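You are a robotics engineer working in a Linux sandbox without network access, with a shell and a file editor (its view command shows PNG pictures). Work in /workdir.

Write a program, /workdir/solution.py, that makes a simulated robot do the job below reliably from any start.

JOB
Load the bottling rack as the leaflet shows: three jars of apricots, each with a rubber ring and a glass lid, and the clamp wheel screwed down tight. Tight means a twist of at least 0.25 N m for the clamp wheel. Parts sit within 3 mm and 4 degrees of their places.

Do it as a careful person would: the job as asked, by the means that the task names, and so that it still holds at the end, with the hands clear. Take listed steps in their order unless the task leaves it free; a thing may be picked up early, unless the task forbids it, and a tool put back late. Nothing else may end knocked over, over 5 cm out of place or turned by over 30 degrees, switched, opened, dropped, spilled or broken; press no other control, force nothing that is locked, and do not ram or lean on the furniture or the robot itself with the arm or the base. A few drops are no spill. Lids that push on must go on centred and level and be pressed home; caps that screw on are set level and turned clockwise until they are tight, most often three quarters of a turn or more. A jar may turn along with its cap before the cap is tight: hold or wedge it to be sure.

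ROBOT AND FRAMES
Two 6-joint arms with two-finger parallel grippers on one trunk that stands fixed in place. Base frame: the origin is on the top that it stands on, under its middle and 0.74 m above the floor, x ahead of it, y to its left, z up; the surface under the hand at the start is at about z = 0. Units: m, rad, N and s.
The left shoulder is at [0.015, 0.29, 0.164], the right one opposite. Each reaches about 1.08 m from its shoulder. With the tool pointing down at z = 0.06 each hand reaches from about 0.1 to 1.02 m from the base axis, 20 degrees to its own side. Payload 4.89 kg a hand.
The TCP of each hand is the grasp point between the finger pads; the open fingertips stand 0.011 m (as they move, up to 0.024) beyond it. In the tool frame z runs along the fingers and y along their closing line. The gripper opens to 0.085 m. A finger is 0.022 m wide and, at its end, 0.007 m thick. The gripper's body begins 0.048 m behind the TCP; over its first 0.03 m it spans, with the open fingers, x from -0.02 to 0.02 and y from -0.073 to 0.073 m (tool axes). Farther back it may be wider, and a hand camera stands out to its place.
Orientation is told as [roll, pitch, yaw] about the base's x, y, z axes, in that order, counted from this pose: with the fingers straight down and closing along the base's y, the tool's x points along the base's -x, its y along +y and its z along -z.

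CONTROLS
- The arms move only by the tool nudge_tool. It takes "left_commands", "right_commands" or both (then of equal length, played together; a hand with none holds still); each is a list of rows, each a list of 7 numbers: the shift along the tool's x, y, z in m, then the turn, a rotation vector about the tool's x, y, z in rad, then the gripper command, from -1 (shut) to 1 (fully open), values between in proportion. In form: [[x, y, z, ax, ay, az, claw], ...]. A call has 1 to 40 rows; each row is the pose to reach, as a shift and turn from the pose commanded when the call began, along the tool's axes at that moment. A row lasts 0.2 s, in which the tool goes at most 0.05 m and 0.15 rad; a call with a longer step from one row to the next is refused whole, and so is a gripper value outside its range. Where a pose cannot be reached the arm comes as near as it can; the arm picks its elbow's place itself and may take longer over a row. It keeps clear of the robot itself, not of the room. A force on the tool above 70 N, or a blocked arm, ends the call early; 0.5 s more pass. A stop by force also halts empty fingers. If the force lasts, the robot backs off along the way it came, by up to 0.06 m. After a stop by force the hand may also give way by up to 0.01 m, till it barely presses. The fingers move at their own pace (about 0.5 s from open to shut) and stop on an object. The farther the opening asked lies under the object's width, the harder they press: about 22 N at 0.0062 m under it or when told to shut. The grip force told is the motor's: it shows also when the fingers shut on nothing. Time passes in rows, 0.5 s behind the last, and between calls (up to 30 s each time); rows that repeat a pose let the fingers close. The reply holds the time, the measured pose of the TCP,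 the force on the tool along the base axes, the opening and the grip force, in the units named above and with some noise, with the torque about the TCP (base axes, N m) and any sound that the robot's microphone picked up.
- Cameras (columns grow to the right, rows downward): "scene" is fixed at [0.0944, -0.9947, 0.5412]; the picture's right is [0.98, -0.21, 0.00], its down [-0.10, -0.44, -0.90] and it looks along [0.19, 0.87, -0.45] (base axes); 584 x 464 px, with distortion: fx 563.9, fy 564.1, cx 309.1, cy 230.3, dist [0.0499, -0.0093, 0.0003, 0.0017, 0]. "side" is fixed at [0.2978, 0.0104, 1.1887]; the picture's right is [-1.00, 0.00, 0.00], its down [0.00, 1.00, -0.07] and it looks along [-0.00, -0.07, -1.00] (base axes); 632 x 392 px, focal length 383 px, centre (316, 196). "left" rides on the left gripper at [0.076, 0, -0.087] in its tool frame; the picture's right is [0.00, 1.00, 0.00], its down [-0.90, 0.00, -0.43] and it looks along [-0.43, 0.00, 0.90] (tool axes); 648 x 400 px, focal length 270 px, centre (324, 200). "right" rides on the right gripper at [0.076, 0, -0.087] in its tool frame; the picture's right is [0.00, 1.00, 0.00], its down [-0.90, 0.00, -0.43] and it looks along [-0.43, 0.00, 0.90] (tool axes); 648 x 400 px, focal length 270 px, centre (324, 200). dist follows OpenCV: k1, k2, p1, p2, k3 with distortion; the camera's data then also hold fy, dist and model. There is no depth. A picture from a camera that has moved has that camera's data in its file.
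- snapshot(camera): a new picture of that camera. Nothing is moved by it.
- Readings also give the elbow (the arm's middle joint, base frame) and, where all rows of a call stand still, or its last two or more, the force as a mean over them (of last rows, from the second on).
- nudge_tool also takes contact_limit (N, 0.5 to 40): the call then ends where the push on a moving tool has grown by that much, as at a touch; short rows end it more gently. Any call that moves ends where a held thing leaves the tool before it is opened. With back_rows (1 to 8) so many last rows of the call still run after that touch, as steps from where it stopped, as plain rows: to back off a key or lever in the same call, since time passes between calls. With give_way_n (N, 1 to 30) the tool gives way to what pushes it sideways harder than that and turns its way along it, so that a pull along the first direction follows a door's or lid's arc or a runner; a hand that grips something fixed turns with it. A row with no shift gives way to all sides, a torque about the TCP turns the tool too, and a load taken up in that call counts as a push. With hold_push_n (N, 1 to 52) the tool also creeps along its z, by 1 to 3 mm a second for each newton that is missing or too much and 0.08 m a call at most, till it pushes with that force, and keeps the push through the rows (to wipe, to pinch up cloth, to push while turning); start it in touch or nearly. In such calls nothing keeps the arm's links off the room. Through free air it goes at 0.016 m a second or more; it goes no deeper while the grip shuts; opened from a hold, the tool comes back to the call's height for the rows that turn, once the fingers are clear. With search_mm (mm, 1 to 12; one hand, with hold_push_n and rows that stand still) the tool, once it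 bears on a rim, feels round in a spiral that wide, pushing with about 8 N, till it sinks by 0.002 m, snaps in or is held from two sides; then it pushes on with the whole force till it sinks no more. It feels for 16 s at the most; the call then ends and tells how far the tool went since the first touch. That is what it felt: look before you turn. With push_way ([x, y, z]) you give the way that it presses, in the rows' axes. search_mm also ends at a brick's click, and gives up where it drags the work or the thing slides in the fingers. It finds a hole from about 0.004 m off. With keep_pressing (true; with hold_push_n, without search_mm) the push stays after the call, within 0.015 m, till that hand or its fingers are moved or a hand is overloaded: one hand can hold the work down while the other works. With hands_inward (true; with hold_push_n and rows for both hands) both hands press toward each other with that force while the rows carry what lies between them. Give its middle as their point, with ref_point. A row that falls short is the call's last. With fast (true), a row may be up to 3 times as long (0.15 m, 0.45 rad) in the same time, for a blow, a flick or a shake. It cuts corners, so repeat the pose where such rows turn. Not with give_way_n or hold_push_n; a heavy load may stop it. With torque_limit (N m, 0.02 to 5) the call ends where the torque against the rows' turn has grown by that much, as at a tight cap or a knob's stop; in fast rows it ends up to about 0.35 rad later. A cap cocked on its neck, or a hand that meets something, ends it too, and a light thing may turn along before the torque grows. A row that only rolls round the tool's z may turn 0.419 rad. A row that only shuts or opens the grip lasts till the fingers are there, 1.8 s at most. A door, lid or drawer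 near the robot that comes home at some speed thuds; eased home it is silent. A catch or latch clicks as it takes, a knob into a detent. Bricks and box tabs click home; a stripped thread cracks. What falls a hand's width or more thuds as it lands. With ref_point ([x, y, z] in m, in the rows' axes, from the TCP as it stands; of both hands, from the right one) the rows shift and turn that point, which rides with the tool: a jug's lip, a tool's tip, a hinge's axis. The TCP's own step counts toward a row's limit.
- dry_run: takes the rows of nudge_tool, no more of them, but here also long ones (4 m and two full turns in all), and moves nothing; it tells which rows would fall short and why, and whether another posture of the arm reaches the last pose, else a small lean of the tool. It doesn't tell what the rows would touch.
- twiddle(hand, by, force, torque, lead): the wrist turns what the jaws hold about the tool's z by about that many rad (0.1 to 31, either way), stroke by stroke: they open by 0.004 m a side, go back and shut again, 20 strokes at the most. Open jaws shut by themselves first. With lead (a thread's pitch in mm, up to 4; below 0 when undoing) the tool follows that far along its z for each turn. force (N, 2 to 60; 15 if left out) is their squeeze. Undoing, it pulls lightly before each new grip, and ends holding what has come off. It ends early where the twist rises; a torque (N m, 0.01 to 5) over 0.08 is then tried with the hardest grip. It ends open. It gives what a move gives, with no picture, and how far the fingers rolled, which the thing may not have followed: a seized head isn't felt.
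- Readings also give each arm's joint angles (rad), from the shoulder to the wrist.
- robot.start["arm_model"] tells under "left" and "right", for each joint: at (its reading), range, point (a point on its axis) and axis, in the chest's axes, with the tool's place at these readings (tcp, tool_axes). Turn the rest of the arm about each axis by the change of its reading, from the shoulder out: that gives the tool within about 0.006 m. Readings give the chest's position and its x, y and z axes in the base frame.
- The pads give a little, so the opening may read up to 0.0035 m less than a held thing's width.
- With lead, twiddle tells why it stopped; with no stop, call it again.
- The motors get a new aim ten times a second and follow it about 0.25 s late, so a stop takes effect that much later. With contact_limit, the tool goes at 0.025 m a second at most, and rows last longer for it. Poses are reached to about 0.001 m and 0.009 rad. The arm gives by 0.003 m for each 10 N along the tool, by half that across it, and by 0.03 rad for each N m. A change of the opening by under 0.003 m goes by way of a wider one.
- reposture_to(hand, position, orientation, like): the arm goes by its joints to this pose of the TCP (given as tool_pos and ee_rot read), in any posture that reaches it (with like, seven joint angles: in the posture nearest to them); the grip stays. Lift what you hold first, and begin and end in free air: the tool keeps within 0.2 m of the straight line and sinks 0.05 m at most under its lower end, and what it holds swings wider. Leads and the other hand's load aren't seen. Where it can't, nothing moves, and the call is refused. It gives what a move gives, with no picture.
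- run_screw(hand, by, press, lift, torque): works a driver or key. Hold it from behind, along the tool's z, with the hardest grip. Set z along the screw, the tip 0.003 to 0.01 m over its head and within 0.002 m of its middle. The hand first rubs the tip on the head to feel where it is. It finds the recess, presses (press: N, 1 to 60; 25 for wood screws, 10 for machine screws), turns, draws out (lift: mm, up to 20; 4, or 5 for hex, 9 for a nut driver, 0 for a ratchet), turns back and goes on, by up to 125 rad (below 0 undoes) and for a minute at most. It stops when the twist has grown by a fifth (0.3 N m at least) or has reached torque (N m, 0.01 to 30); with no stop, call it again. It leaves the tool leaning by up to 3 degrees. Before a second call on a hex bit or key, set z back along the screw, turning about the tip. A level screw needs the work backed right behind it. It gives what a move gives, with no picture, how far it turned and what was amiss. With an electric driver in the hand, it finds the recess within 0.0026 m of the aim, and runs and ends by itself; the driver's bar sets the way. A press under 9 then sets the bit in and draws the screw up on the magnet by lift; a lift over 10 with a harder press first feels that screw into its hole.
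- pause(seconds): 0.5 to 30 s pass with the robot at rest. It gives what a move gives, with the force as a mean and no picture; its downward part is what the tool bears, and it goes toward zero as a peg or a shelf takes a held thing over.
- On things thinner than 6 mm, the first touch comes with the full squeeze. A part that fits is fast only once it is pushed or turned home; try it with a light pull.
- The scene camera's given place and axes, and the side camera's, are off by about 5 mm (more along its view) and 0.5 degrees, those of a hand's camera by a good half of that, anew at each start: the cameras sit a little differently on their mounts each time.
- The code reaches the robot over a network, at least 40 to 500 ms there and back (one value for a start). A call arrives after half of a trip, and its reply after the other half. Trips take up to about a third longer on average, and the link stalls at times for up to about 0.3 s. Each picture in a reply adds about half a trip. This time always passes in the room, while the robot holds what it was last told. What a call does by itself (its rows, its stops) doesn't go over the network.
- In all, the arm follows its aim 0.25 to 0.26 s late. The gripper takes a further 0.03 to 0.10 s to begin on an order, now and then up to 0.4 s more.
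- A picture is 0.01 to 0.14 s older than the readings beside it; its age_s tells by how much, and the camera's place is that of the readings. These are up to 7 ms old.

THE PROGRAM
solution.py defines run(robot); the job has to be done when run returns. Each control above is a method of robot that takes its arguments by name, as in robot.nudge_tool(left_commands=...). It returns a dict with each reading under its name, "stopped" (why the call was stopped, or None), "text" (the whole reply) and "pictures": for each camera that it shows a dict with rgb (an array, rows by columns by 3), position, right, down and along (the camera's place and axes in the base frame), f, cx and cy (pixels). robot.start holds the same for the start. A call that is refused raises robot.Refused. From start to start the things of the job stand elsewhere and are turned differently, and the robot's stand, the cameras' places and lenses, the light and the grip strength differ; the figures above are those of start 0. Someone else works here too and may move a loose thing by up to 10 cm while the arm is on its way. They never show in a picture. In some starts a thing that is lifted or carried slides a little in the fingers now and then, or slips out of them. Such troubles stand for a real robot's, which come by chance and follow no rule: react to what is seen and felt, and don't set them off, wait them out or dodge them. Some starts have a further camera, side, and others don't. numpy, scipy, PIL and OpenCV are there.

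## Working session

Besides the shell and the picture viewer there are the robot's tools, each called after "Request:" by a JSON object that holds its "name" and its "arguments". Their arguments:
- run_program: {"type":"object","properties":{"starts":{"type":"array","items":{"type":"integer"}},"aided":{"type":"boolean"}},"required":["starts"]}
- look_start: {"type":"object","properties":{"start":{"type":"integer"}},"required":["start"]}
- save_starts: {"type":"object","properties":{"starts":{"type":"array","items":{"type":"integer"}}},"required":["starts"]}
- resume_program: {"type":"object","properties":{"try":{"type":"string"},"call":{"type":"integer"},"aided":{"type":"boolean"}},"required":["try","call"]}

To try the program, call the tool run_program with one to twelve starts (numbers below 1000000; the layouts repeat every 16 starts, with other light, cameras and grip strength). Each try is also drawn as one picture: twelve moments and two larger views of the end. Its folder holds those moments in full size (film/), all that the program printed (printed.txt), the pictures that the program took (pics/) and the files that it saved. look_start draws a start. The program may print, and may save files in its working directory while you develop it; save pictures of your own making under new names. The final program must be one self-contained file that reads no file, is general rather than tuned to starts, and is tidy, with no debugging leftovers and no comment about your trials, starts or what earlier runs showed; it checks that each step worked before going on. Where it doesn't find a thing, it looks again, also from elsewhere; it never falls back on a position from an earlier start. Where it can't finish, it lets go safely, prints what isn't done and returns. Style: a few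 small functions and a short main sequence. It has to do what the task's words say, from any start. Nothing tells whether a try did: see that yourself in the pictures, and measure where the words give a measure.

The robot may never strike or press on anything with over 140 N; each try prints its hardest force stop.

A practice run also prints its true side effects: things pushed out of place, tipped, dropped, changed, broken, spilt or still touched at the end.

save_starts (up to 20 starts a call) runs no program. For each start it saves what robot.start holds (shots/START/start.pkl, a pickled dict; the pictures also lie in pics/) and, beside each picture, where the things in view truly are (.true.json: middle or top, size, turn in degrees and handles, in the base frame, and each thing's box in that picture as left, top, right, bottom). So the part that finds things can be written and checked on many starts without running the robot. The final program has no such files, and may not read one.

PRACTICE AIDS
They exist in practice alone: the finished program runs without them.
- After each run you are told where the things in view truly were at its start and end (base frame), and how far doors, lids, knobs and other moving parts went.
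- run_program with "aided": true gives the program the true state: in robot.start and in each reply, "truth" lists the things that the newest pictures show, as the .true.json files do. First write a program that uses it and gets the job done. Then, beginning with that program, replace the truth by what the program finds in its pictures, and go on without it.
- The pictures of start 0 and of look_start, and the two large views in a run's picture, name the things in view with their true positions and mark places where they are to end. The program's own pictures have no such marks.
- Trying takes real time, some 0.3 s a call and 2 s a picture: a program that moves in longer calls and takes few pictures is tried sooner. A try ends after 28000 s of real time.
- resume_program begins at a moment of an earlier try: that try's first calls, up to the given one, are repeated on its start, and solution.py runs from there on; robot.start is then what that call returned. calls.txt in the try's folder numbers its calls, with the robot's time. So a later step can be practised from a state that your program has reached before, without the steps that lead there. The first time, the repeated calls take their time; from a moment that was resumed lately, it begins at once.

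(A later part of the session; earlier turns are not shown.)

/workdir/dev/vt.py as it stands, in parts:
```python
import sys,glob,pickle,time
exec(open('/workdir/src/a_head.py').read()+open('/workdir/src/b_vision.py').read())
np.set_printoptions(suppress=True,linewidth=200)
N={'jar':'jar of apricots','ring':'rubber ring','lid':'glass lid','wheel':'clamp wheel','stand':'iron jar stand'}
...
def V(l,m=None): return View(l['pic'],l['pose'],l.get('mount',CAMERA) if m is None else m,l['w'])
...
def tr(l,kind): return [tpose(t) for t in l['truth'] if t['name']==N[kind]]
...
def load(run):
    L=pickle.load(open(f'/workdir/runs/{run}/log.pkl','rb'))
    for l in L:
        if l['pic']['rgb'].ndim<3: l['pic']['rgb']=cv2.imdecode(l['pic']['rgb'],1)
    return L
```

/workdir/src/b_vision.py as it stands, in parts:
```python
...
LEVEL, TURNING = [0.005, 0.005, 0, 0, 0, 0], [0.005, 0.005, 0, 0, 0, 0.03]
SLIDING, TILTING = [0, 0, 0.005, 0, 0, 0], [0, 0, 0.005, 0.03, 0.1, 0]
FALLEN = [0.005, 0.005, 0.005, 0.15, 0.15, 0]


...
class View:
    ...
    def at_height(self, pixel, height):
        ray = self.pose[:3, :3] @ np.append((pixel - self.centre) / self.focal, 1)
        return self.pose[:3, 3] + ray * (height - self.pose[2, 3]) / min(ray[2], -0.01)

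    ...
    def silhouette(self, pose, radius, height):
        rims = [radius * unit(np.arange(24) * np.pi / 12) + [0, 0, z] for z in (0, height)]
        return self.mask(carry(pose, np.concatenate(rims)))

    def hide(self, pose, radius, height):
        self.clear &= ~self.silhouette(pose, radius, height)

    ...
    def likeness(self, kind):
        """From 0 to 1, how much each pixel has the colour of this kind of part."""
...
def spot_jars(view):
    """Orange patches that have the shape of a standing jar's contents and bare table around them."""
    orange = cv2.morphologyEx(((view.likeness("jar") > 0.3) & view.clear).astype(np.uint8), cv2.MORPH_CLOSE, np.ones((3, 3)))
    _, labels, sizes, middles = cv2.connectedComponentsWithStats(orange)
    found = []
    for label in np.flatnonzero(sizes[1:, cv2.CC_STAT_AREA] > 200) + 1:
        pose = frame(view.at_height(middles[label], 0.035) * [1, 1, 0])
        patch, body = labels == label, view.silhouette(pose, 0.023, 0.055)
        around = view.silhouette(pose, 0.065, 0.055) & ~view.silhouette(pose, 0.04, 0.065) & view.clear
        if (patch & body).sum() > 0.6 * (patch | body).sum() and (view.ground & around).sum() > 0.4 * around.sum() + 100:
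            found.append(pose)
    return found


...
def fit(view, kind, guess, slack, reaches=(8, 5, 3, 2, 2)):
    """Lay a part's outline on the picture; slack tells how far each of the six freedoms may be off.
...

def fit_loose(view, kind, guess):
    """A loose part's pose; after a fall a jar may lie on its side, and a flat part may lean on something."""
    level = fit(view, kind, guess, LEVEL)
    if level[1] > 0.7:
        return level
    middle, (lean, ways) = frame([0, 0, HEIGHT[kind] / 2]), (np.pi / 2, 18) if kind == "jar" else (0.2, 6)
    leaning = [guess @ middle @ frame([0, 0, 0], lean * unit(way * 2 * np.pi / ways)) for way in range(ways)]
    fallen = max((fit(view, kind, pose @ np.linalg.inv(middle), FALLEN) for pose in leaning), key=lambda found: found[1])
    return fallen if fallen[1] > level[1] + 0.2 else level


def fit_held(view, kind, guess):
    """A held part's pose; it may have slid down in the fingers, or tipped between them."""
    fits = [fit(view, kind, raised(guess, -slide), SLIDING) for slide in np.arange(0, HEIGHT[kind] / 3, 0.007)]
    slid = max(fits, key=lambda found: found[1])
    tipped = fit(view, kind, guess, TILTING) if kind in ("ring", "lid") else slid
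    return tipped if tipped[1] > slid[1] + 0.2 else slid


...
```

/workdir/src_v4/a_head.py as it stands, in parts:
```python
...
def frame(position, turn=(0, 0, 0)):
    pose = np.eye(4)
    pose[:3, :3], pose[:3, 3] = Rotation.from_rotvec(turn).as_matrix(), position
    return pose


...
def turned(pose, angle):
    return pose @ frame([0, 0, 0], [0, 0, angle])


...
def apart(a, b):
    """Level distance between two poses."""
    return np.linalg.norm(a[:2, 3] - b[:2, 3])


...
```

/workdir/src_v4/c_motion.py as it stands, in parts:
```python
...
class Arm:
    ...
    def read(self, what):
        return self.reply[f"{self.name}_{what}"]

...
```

View /workdir/dev/m.png

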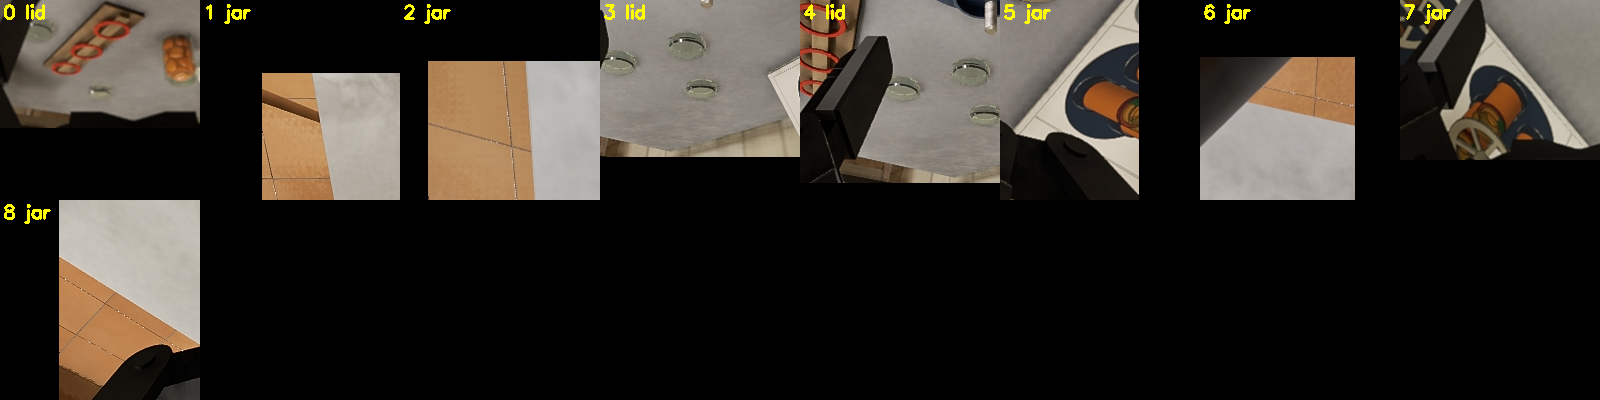

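```bash
cd /workdir; cat > dev/t17.py <<'E'
exec(open('/workdir/dev/vt.py').read())
import os
from multiprocessing import Pool
def cand(view):
    orange = cv2.morphologyEx(((view.likeness("jar") > 0.3) & view.clear).astype(np.uint8), cv2.MORPH_CLOSE, np.ones((3, 3)))
    _, labels, sizes, middles = cv2.connectedComponentsWithStats(orange)
    inner=cv2.erode(view.clear.astype(np.uint8),np.ones((5,5)),borderValue=0)>0
    for label in np.flatnonzero(sizes[1:, cv2.CC_STAT_AREA] > 200) + 1:
        pose = frame(view.at_height(middles[label], 0.035) * [1, 1, 0])
        patch, body = labels == label, view.silhouette(pose, 0.023, 0.055)
        around = view.silhouette(pose, 0.065, 0.055) & ~view.silhouette(pose, 0.04, 0.065) & view.clear
        iou=(patch & body).sum()/(patch | body).sum()
        if iou>.5: yield pose,iou,((view.ground & around).sum()-100)/(around.sum()+1),(patch&~inner).sum()/np.sqrt(patch.sum()),(view.table & around).sum()/(around.sum()+1)
def work(run):
    L=load(run); out=[]
    for i,l in enumerate(L):
        if l['tag'] not in('survey','calibrate','mount','pick') or l['w']<.04 or (l['tag']=='pick' and l['pose'][2,3]<.1): continue
        v=V(l); st=tr(l,'stand'); allT=[t for m in L[max(0,i-3):i+1] for t in m['truth'] if t['name']==N['jar']]
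        for t in l['truth']:
            if t['name']==N['jar'] and t['centre'][2]>.038: v.hide(frame([*t['centre'][:2],0]),.031,.083)
        for p,iou,g,cut,tb in cand(v):
            if not(p[0,3]<.68 and abs(p[1,3])<.83) or (st and apart(p,st[0])<.06): continue
            d=min([np.linalg.norm(p[:2,3]-t['centre'][:2]) for t in allT]+[9]); out.append((run,i,l['tag'],d,iou,g,cut,tb))
    return out
if __name__=='__main__':
    runs=sorted(os.path.basename(d) for a in sys.argv[1:] for d in glob.glob(f'runs/{a}*'))
    pickle.dump(sum(Pool(2).map(work,runs),[]),open('/tmp/c.pkl','wb'))
E
export OMP_NUM_THREADS=1; python dev/t17.py 017 018 020; python - <<'E'
import pickle,numpy as np
C=pickle.load(open('/tmp/c.pkl','rb')); A=np.array([c[3:] for c in C]); ok=(A[:,1]>.6)&(A[:,2]>.4); real=A[:,0]<.03
print('real',real.sum(),'accepted',(ok&real).sum(),'uncut',(ok&real&(A[:,3]<.3)).sum())
print('err of cut/uncut mm',np.percentile(A[ok&real&(A[:,3]>=.3),0],[50,95,100])*1e3,np.percentile(A[ok&real&(A[:,3]<.3),0],[50,95,100])*1e3)
for c in C:
    if c[3]>=.03 and c[5]>.15: print(c[:3],np.round(c[3:],2))
print('real uncut rejected:',[(c[0][2:],c[1],c[2],round(c[4],2),round(c[5],2)) for c in C if c[3]<.03 and c[6]<.3 and not(c[4]>.6 and c[5]>.4)][:30])
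print('pick views cut',sum(c[2]=='pick' and c[3]<.03 and c[6]>=.3 for c in C), 'of', sum(c[2]=='pick' and c[3]<.03 for c in C))
E
```

```text
real 666 accepted 610 uncut 490
err of cut/uncut mm [ 6.20496027 17.42051282 25.63372061] [ 4.00427254  8.28316908 13.68298447]
('017_start0', 2, 'survey') [0.28 0.6  0.28 0.   0.04]
('017_start0', 2, 'survey') [0.29 0.52 0.18 0.   0.  ]
('017_start0', 5, 'calibrate') [0.3  0.64 0.15 0.94 0.  ]
('017_start0', 7, 'calibrate') [0.3  0.52 0.21 0.   0.  ]
('017_start0', 11, 'pick') [0.23 0.5  0.84 3.24 0.85]
('017_start1', 0, 'survey') [0.31 0.6  0.27 0.   0.06]
('017_start1', 2, 'calibrate') [0.31 0.53 0.24 0.   0.04]
('017_start1', 5, 'calibrate') [0.32 0.58 0.29 0.   0.  ]
('017_start1', 6, 'calibrate') [0.31 0.58 0.37 0.   0.05]
('017_start12', 6, 'calibrate') [0.12 0.62 0.2  0.3  0.01]
('017_start13', 0, 'survey') [0.28 0.57 0.26 0.   0.09]
('017_start13', 2, 'calibrate') [0.27 0.53 0.3  0.   0.08]
('017_start13', 4, 'calibrate') [0.27 0.56 0.21 2.26 0.  ]
('017_start13', 5, 'calibrate') [0.27 0.57 0.21 0.28 0.  ]
('017_start13', 6, 'calibrate') [0.28 0.59 0.31 0.   0.09]
('017_start15', 0, 'survey') [0.38 0.57 0.32 0.81 0.14]
('017_start15', 1, 'survey') [0.38 0.61 0.28 0.   0.03]
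('017_start15', 2, 'survey') [0.37 0.57 0.27 0.   0.11]
('017_start15', 7, 'calibrate') [0.38 0.6  0.29 0.   0.06]
('017_start15', 8, 'calibrate') [0.39 0.62 0.18 0.44 0.  ]
('017_start15', 11, 'calibrate') [0.38 0.56 0.27 0.   0.07]
('017_start15', 13, 'calibrate') [0.4  0.68 0.15 1.71 0.  ]
('017_start15', 14, 'calibrate') [0.39 0.62 0.29 0.04 0.  ]
('017_start2', 0, 'survey') [0.21 0.6  0.21 0.   0.12]
('017_start2', 0, 'survey') [0.18 0.51 0.16 0.   0.03]
('017_start2', 1, 'survey') [0.21 0.61 0.16 0.   0.02]
('017_start2', 38, 'pick') [0.64 0.55 0.64 5.2  0.66]
('017_start3', 0, 'survey') [0.42 0.61 0.25 0.   0.03]
('017_start3', 1, 'survey') [0.42 0.51 0.26 0.   0.03]
('017_start3', 1, 'survey') [0.41 0.51 0.17 1.9  0.  ]
('017_start3', 55, 'mount') [0.67 0.59 0.67 4.52 0.63]
('017_start3', 56, 'pick') [0.67 0.59 0.65 4.42 0.63]
('017_start4', 0, 'survey') [0.21 0.51 0.27 2.03 0.1 ]
('017_start4', 1, 'survey') [0.22 0.61 0.35 0.   0.03]
('017_start4', 1, 'survey') [0.28 0.51 0.2  0.   0.  ]
('017_start4', 25, 'mount') [0.16 0.58 0.15 0.   0.  ]
('017_start4', 47, 'survey') [0.38 0.54 0.24 0.12 0.08]
('017_start4', 48, 'survey') [0.39 0.62 0.25 0.   0.04]
('017_start4', 49, 'survey') [0.38 0.59 0.2  0.   0.1 ]
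('017_start4', 57, 'survey') [0.38 0.56 0.24 0.43 0.07]
('017_start4', 58, 'survey') [0.39 0.61 0.24 0.   0.03]
('017_start4', 59, 'survey') [0.38 0.6  0.23 0.   0.11]
('017_start4', 60, 'survey') [0.39 0.61 0.15 0.   0.03]
('017_start4', 60, 'survey') [0.39 0.51 0.17 0.   0.  ]
('017_start4', 67, 'survey') [0.38 0.54 0.26 0.   0.1 ]
('017_start4', 68, 'survey') [0.39 0.62 0.24 0.   0.01]
('017_start4', 69, 'survey') [0.38 0.59 0.23 0.   0.11]
('017_start4', 70, 'survey') [0.39 0.51 0.17 0.   0.  ]
('017_start4', 77, 'survey') [0.38 0.54 0.25 0.   0.1 ]
('017_start4', 78, 'survey') [0.39 0.62 0.26 0.   0.05]
('017_start4', 79, 'survey') [0.38 0.59 0.23 0.   0.11]
('017_start4', 80, 'survey') [0.39 0.51 0.17 0.   0.  ]
('017_start4', 87, 'survey') [0.38 0.54 0.25 0.04 0.09]
('017_start4', 88, 'survey') [0.39 0.61 0.26 0.   0.04]
('017_start4', 89, 'survey') [0.38 0.6  0.22 0.   0.1 ]
('017_start4', 90, 'survey') [0.39 0.52 0.18 0.   0.  ]
('017_start4', 97, 'survey') [0.38 0.54 0.25 0.04 0.09]
('017_start4', 98, 'survey') [0.39 0.61 0.25 0.   0.05]
('017_start4', 99, 'survey') [0.38 0.58 0.22 0.   0.1 ]
('017_start4', 100, 'survey') [0.39 0.6  0.17 0.   0.03]
('017_start5', 0, 'survey') [0.24 0.6  0.24 0.   0.03]
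('017_start5', 1, 'survey') [0.24 0.61 0.28 1.76 0.  ]
('017_start5', 2, 'survey') [0.23 0.52 0.23 1.95 0.04]
('017_start5', 7, 'calibrate') [0.03 0.53 0.75 2.4  0.65]
('017_start6', 0, 'survey') [0.4  0.6  0.23 0.   0.06]
('017_start6', 0, 'survey') [0.35 0.51 0.16 0.   0.  ]
('017_start6', 1, 'survey') [0.4  0.58 0.42 0.   0.04]
('017_start6', 2, 'calibrate') [0.4  0.6  0.28 0.07 0.02]
('017_start8', 0, 'survey') [0.26 0.59 0.24 0.   0.07]
('017_start8', 2, 'calibrate') [0.27 0.53 0.17 0.   0.04]
('017_start8', 6, 'calibrate') [0.26 0.59 0.53 1.45 0.1 ]
('017_start9', 0, 'survey') [0.32 0.6  0.24 0.   0.16]
('017_start9', 1, 'survey') [0.32 0.62 0.25 0.   0.06]
('017_start9', 3, 'calibrate') [0.32 0.62 0.34 0.62 0.1 ]
('017_start9', 7, 'calibrate') [0.4  0.52 0.77 3.83 0.8 ]
('017_start9', 7, 'calibrate') [0.31 0.53 0.22 0.   0.06]
('017_start9', 42, 'pick') [0.29 0.54 0.17 2.11 0.  ]
('018_start16', 2, 'survey') [0.28 0.6  0.26 0.   0.04]
('018_start16', 2, 'survey') [0.29 0.53 0.17 0.   0.  ]
('018_start16', 7, 'calibrate') [0.29 0.51 0.39 0.   0.  ]
('018_start16', 18, 'pick') [0.22 0.53 0.57 3.81 0.56]
('018_start17', 0, 'survey') [0.31 0.61 0.23 0.   0.04]
('018_start17', 0, 'survey') [0.32 0.5  0.19 0.   0.  ]
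('018_start17', 2, 'calibrate') [0.31 0.52 0.24 0.   0.05]
('018_start17', 5, 'calibrate') [0.32 0.53 0.24 0.34 0.  ]
('018_start17', 6, 'calibrate') [0.31 0.58 0.28 0.   0.04]
('018_start17', 29, 'mount') [0.46 0.55 0.35 1.99 0.37]
('018_start18', 0, 'survey') [0.21 0.6  0.23 0.   0.09]
('018_start18', 0, 'survey') [0.18 0.53 0.16 0.   0.01]
('018_start18', 1, 'survey') [0.22 0.62 0.15 0.   0.  ]
('018_start18', 36, 'pick') [0.65 0.56 0.65 5.74 0.67]
('018_start19', 0, 'survey') [0.42 0.6  0.25 0.   0.06]
('018_start19', 1, 'survey') [0.43 0.62 0.17 0.49 0.01]
('018_start19', 2, 'survey') [0.9  0.67 0.49 3.6  0.52]
('018_start20', 0, 'survey') [0.21 0.53 0.25 1.06 0.14]
('018_start20', 1, 'survey') [0.22 0.61 0.27 0.   0.03]
('018_start20', 2, 'survey') [0.21 0.6  0.23 0.   0.13]
('018_start20', 3, 'calibrate') [0.21 0.6  0.21 0.79 0.04]
('018_start20', 29, 'pick') [0.31 0.65 0.21 0.54 0.01]
('018_start20', 35, 'pick') [0.74 0.55 0.63 5.28 0.65]
('018_start21', 0, 'survey') [0.24 0.58 0.27 0.   0.07]
('018_start21', 0, 'survey') [0.2  0.52 0.17 0.   0.  ]
('018_start21', 9, 'calibrate') [0.03 0.59 0.98 2.37 0.97]
('018_start21', 9, 'calibrate') [0.03 0.55 0.74 2.23 0.59]
('018_start21', 13, 'pick') [0.22 0.5  0.17 1.87 0.  ]
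('018_start21', 33, 'pick') [0.39 0.65 0.57 3.43 0.58]
('018_start21', 36, 'pick') [0.24 0.66 0.21 0.27 0.  ]
('018_start22', 0, 'survey') [0.4  0.61 0.22 0.   0.06]
('018_start22', 0, 'survey') [0.35 0.54 0.15 0.   0.  ]
('018_start22', 1, 'survey') [0.41 0.65 0.19 0.55 0.  ]
('018_start22', 2, 'calibrate') [0.4  0.62 0.22 0.76 0.01]
('018_start23', 0, 'survey') [0.34 0.61 0.22 0.   0.04]
('018_start23', 0, 'survey') [0.32 0.51 0.18 0.   0.  ]
('018_start23', 2, 'calibrate') [0.35 0.55 0.2  0.   0.02]
('018_start23', 6, 'calibrate') [0.35 0.61 0.41 2.09 0.05]
('018_start23', 13, 'calibrate') [0.43 0.55 0.93 7.64 0.96]
('018_start23', 20, 'pick') [0.35 0.61 0.28 0.   0.14]
('018_start23', 39, 'pick') [0.32 0.6  0.93 3.76 0.62]
('018_start24', 0, 'survey') [0.26 0.6  0.24 0.   0.05]
('018_start24', 1, 'survey') [0.26 0.61 0.19 0.   0.  ]
('018_start24', 2, 'calibrate') [0.26 0.54 0.21 0.   0.03]
('018_start24', 6, 'calibrate') [0.26 0.56 0.59 1.38 0.08]
('018_start24', 7, 'calibrate') [0.26 0.52 0.4  3.81 0.03]
('018_start25', 0, 'survey') [0.32 0.59 0.19 0.   0.1 ]
('018_start25', 0, 'survey') [0.27 0.5  0.19 0.   0.03]
('018_start25', 1, 'survey') [0.32 0.61 0.33 0.   0.03]
('018_start25', 3, 'calibrate') [0.32 0.62 0.46 0.   0.09]
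('018_start25', 4, 'calibrate') [0.32 0.57 0.27 2.4  0.03]
('018_start25', 7, 'calibrate') [0.31 0.51 0.23 0.   0.06]
('018_start25', 29, 'pick') [0.37 0.61 0.92 7.43 0.94]
('018_start25', 38, 'pick') [0.63 0.56 0.95 7.23 0.97]
('018_start26', 0, 'survey') [0.4  0.56 0.3  0.12 0.1 ]
('018_start26', 1, 'survey') [0.4  0.61 0.19 0.   0.  ]
('018_start27', 0, 'survey') [0.4  0.63 0.21 0.   0.03]
('018_start27', 0, 'survey') [0.36 0.54 0.18 0.   0.  ]
('018_start27', 1, 'survey') [0.4  0.62 0.23 0.   0.  ]
('018_start27', 1, 'survey') [0.37 0.54 0.18 2.16 0.  ]
('018_start27', 2, 'survey') [0.03 0.5  0.9  2.19 0.78]
('018_start27', 8, 'calibrate') [0.4  0.56 0.28 1.76 0.06]
('018_start27', 9, 'calibrate') [0.4  0.59 0.5  1.87 0.26]
('020_start42', 0, 'survey') [0.4  0.57 0.3  0.71 0.06]
('020_start42', 0, 'survey') [0.37 0.51 0.15 0.   0.  ]
('020_start42', 1, 'survey') [0.41 0.61 0.24 0.14 0.01]
('020_start43', 0, 'survey') [0.4  0.6  0.22 0.   0.06]
('020_start43', 0, 'survey') [0.37 0.52 0.16 0.   0.  ]
('020_start43', 3, 'survey') [0.4  0.6  0.24 0.   0.  ]
('020_start43', 8, 'calibrate') [0.4  0.59 0.25 0.58 0.07]
('020_start43', 9, 'calibrate') [0.39 0.55 0.49 0.87 0.27]
('020_start43', 14, 'mount') [0.13 0.6  0.18 0.   0.  ]
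('020_start43', 14, 'mount') [0.19 0.54 0.18 0.   0.  ]
('020_start44', 6, 'calibrate') [0.13 0.62 0.18 0.3  0.01]
('020_start44', 8, 'calibrate') [0.04 0.54 0.85 2.04 0.61]
('020_start44', 12, 'mount') [0.11 0.61 0.22 0.   0.06]
('020_start44', 19, 'pick') [0.24 0.52 0.52 2.52 0.56]
('020_start44', 20, 'pick') [0.27 0.53 0.34 2.62 0.38]
('020_start45', 0, 'survey') [0.28 0.56 0.25 0.   0.11]
('020_start45', 2, 'calibrate') [0.27 0.51 0.29 0.   0.12]
('020_start45', 4, 'calibrate') [0.28 0.62 0.16 1.3  0.  ]
('020_start45', 6, 'calibrate') [0.28 0.58 0.26 0.   0.1 ]
('020_start46', 1, 'survey') [0.48 0.53 0.18 0.99 0.  ]
('020_start46', 2, 'calibrate') [0.46 0.56 0.64 3.56 0.67]
('020_start46', 6, 'calibrate') [0.51 0.59 0.24 0.09 0.01]
('020_start47', 0, 'survey') [0.37 0.54 0.38 0.78 0.17]
('020_start47', 2, 'survey') [0.37 0.58 0.29 0.   0.12]
('020_start47', 7, 'calibrate') [0.38 0.55 0.2  0.   0.05]
('020_start47', 30, 'pick') [0.26 0.53 0.64 3.4  0.39]
('020_start47', 31, 'survey') [0.26 0.57 0.29 0.   0.12]
('020_start47', 32, 'survey') [0.26 0.61 0.19 0.   0.01]
('020_start47', 36, 'survey') [0.26 0.58 0.28 0.   0.12]
('020_start47', 37, 'survey') [0.26 0.61 0.19 0.   0.03]
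('020_start48', 2, 'survey') [0.27 0.58 0.29 0.   0.06]
('020_start48', 5, 'calibrate') [0.29 0.62 0.19 0.43 0.  ]
('020_start48', 7, 'calibrate') [0.3  0.55 0.17 0.   0.  ]
('020_start48', 7, 'calibrate') [0.28 0.57 0.3  1.14 0.12]
('020_start48', 10, 'calibrate') [0.32 0.55 0.18 1.1  0.  ]
('020_start48', 11, 'pick') [0.23 0.5  0.83 3.33 0.84]
('020_start48', 13, 'mount') [0.12 0.51 0.22 0.   0.03]
('020_start48', 20, 'pick') [0.13 0.53 0.19 0.   0.03]
('020_start48', 21, 'pick') [0.13 0.53 0.2  0.   0.03]
('020_start48', 22, 'pick') [0.13 0.53 0.22 0.   0.05]
('020_start48', 24, 'pick') [0.13 0.52 0.22 0.   0.05]
('020_start48', 25, 'pick') [0.13 0.53 0.21 0.   0.03]
('020_start48', 26, 'pick') [0.13 0.52 0.22 0.   0.06]
('020_start48', 27, 'pick') [0.13 0.52 0.22 0.   0.06]
('020_start48', 28, 'pick') [0.13 0.52 0.21 0.   0.04]
('020_start48', 29, 'pick') [0.13 0.52 0.21 0.   0.04]
('020_start48', 31, 'pick') [0.13 0.52 0.22 0.   0.05]
('020_start48', 32, 'pick') [0.13 0.52 0.21 0.   0.04]
('020_start49', 0, 'survey') [0.31 0.59 0.24 0.   0.05]
('020_start49', 1, 'survey') [0.31 0.54 0.38 0.   0.05]
('020_start49', 6, 'calibrate') [0.31 0.59 0.2  0.   0.06]
('020_start49', 12, 'mount') [0.23 0.57 0.18 0.   0.03]
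('020_start49', 18, 'mount') [0.17 0.56 0.15 0.   0.04]
real uncut rejected: [('7_start15', 6, 'calibrate', np.float64(0.53), np.float64(0.72)), ('7_start5', 3, 'survey', np.float64(0.82), np.float64(0.27)), ('7_start5', 4, 'calibrate', np.float64(0.6), np.float64(0.97)), ('7_start8', 4, 'calibrate', np.float64(0.81), np.float64(0.3)), ('8_start21', 6, 'calibrate', np.float64(0.59), np.float64(0.95)), ('8_start22', 8, 'calibrate', np.float64(0.79), np.float64(0.35)), ('8_start24', 4, 'calibrate', np.float64(0.79), np.float64(0.33)), ('8_start27', 7, 'calibrate', np.float64(0.56), np.float64(0.67)), ('0_start45', 18, 'mount', np.float64(0.72), np.float64(0.38)), ('0_start45', 23, 'pick', np.float64(0.75), np.float64(0.37)), ('0_start45', 25, 'pick', np.float64(0.76), np.float64(0.38)), ('0_start47', 30, 'pick', np.float64(0.67), np.float64(0.35)), ('0_start47', 33, 'pick', np.float64(0.69), np.float64(0.33)), ('0_start47', 35, 'pick', np.float64(0.68), np.float64(0.34)), ('0_start47', 38, 'pick', np.float64(0.68), np.float64(0.33)), ('0_start47', 40, 'pick', np.float64(0.68), np.float64(0.33))]
pick views cut 22 of 223
```

```bash
cd /workdir; python - <<'E'
import pickle,numpy as np
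C=pickle.load(open('/tmp/c.pkl','rb')); A=np.array([c[3:] for c in C]); real=A[:,0]<.045
d,iou,g,cut,tb=A.T
print('real table share lowest',np.sort(tb[real&(cut<1)&(iou>.6)])[:14].round(2))
print('phantom table share highest',np.sort(tb[~real&(cut<2.5)&(iou>.6)])[-8:].round(2), 'iou max of phantoms cut<2.5',iou[~real&(cut<2.5)].max().round(2))
for name,ok in dict(old=(iou>.6)&(g>.4),a=(iou>.6)&(cut<2.5)&(tb>.2),b=(iou>.6)&(cut<2.5)&(tb>.2)&(g>.3),c=(iou>.65)&(tb>.2)&(g>.3),d=(iou>.7)&(tb>.1)&(g>.3),e=(iou>.7),f=(iou>.68)&(g>.3)).items(): print(name,'real',(ok&real).sum(),'phantom',(ok&~real).sum(),'err95',np.percentile(d[ok&real],95).round(4))
print('real iou uncut pct',np.percentile(iou[real&(cut<.3)],[0,1,3,10,50]).round(2))
E
```

```text
real table share lowest [0.   0.06 0.06 0.07 0.09 0.11 0.15 0.15 0.15 0.16 0.17 0.17 0.18 0.21]
phantom table share highest [0.06 0.06 0.06 0.06 0.06 0.09 0.1  0.14] iou max of phantoms cut<2.5 0.68
old real 610 phantom 6 err95 0.0112
a real 573 phantom 0 err95 0.0104
b real 572 phantom 0 err95 0.0104
c real 562 phantom 1 err95 0.0102
d real 510 phantom 0 err95 0.0093
e real 512 phantom 0 err95 0.0093
f real 553 phantom 0 err95 0.0095
real iou uncut pct [0.53 0.63 0.64 0.69 0.77]
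```

```bash
cd /workdir; python - <<'E'
import re
p='src/b_vision.py'; s=open(p).read()
s=s.replace('''FALLEN = [0.005, 0.005, 0.005, 0.15, 0.15, 0]
''','''# How a jar or a ring may lie after a fall, on its side or leaning, and how far a fit may move it from there.
FALLEN = {"jar": (frame([-0.034, 0, 0.027], [0, np.pi / 2, 0]), [0.0005, 0.005, 0.005, 0.15, 0.02, 0]),
          "ring": (frame([0, 0, 0], [0, 0.2, 0]), [0.005, 0.005, 0.005, 0.15, 0.15, 0])}
''')
a=s.index('def fit_loose'); b=s.index('def fit_held')
s=s[:a]+'''def fit_loose(view, kind, guess):
    """A loose part's pose: level, unless it clearly lies otherwise."""
    level = fit(view, kind, guess, LEVEL)
    if level[1] > 0.8 or kind not in FALLEN:
        return level
    lying, slack = FALLEN[kind]
    fits = [fit(view, kind, turned(guess, angle) @ lying, slack) for angle in np.arange(18) * np.pi / 9]
    fallen = max(fits, key=lambda found: found[1])
    return fallen if fallen[1] > max(level[1] + 0.2, 0.45) else level


'''+s[b:]
s=s.replace("(view.ground & around).sum() > 0.4 * around.sum() + 100","(view.table & around).sum() > 0.2 * around.sum() + 50")
open(p,'w').write(s)
E
export OMP_NUM_THREADS=1; python dev/t15.py 017 018 019 020 | cut -c1-80
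```

```text
518 fits; level ones min q {'jar': np.float64(0.51), 'ring': np.float64(0.7), 'l
0 7/1 36 lid true 0 z 0.007 q 0.00>0.00 tilt 0 err [-17  85   0] 0.0s
1 7/3 27 jar true 0 z 0.034 q 0.08>0.08 tilt 0 err [282 331   0] 2.7s
2 7/5 52 lid true 8 z 0.01 q 0.64>0.64 tilt 0 err [ 1 -3 -3] 0.0s
3 7/5 53 lid true 8 z 0.01 q 0.65>0.65 tilt 0 err [ 1 -1 -3] 0.0s
4 7/8 39 lid true 0 z 0.007 q 0.00>0.00 tilt 0 err [-83  12   0] 0.0s
5 8/16 11 jar true 0 z 0.034 q 0.09>0.09 tilt 0 err [ 37 -36   0] 2.6s
6 8/19 22 jar true 0 z 0.04 q 0.09>0.09 tilt 0 err [ -75 -689   -6] 2.4s
7 8/23 20 jar true 0 z 0.04 q 0.17>0.16 tilt 0 err [337  63  -6] 2.8s
8 8/25 14 jar true 0 z 0.04 q 0.19>0.18 tilt 0 err [195 117  -6] 2.5s
9 8/26 16 jar true 0 z 0.034 q 0.47>0.47 tilt 0 err [-1  0  0] 2.2s
10 9/28 32 ring true 20 z 0.014 q 0.47>0.85 tilt 17 err [0 0 0] 1.4s
11 9/28 35 ring true 20 z 0.014 q 0.51>0.88 tilt 29 err [ 0  1 -1] 1.5s
12 9/29 22 ring true 2 z 0.009 q 0.59>1.00 tilt 2 err [0 0 0] 1.9s
13 9/29 28 ring true 2 z 0.009 q 0.57>0.99 tilt 3 err [0 1 0] 2.3s
14 9/31 34 ring true 170 z 0.006 q 0.78>1.00 tilt 5 err [ 1 -1  0] 1.8s
15 9/32 17 jar true 0 z 0.034 q 0.11>0.10 tilt 0 err [-56 -18   0] 1.5s
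16 9/32 18 jar true 0 z 0.034 q 0.05>0.04 tilt 0 err [-19  -3   0] 2.3s
17 9/32 151 wheel true 180 z 0.018 q 0.20>0.20 tilt 0 err [13 19  0] 0.1s
18 9/32 153 wheel true 180 z 0.018 q 0.12>0.12 tilt 0 err [-1 16  0] 0.1s
19 9/33 32 ring true 15 z 0.009 q 0.48>0.79 tilt 16 err [0 0 0] 0.7s
20 9/33 33 ring true 15 z 0.009 q 0.54>0.88 tilt 16 err [0 0 0] 1.5s
21 9/37 25 ring true 20 z 0.016 q 0.44>0.85 tilt 17 err [1 0 1] 2.0s
22 9/37 28 ring true 20 z 0.016 q 0.48>0.85 tilt 17 err [0 0 1] 1.8s
23 9/38 19 jar true 0 z 0.034 q 0.49>0.49 tilt 0 err [ 1 -1  0] 2.3s
24 0/42 13 jar true 96 z 0.03 q 0.32>0.69 tilt 89 err [ 1  3 -6] 2.5s
25 0/42 14 jar true 96 z 0.03 q 0.28>0.67 tilt 89 err [ 1  3 -7] 2.4s
26 0/43 18 jar true 90 z 0.027 q 0.28>0.85 tilt 96 err [ 1 -1 -3] 2.4s
27 0/43 19 jar true 90 z 0.027 q 0.32>0.81 tilt 95 err [ 1 -1 -3] 2.0s
28 0/44 24 jar true 90 z 0.027 q 0.28>0.55 tilt 83 err [-1 -1 -5] 2.2s
29 0/44 25 jar true 90 z 0.027 q 0.22>0.52 tilt 81 err [-1  0 -1] 2.1s
30 0/45 23 jar true 90 z 0.027 q 0.30>0.77 tilt 96 err [ 2  2 -2] 0.9s
31 0/45 25 jar true 90 z 0.027 q 0.24>0.80 tilt 95 err [ 2  2 -3] 1.1s
32 0/46 13 jar true 90 z 0.027 q 0.20>0.82 tilt 94 err [ 1  1 -2] 0.9s
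33 0/46 14 jar true 90 z 0.027 q 0.20>0.82 tilt 94 err [ 0  1 -2] 1.0s
34 0/47 30 jar true 90 z 0.027 q 0.24>0.76 tilt 81 err [ 0  0 -7] 1.4s
35 0/47 33 jar true 90 z 0.027 q 0.36>0.72 tilt 94 err [ 0  0 -8] 1.2s
36 0/47 38 jar true 90 z 0.027 q 0.37>0.79 tilt 93 err [ 0  1 -8] 1.0s
37 0/48 20 jar true 90 z 0.027 q 0.33>0.84 tilt 96 err [ 2 -2 -2] 1.0s
38 0/48 21 jar true 90 z 0.027 q 0.30>0.80 tilt 96 err [ 2 -2 -2] 1.0s
39 0/49 19 jar true 90 z 0.027 q 0.19>0.79 tilt 91 err [ 1  3 -5] 0.9s
40 0/49 20 jar true 90 z 0.027 q 0.21>0.77 tilt 92 err [ 1  4 -6] 1.0s
```

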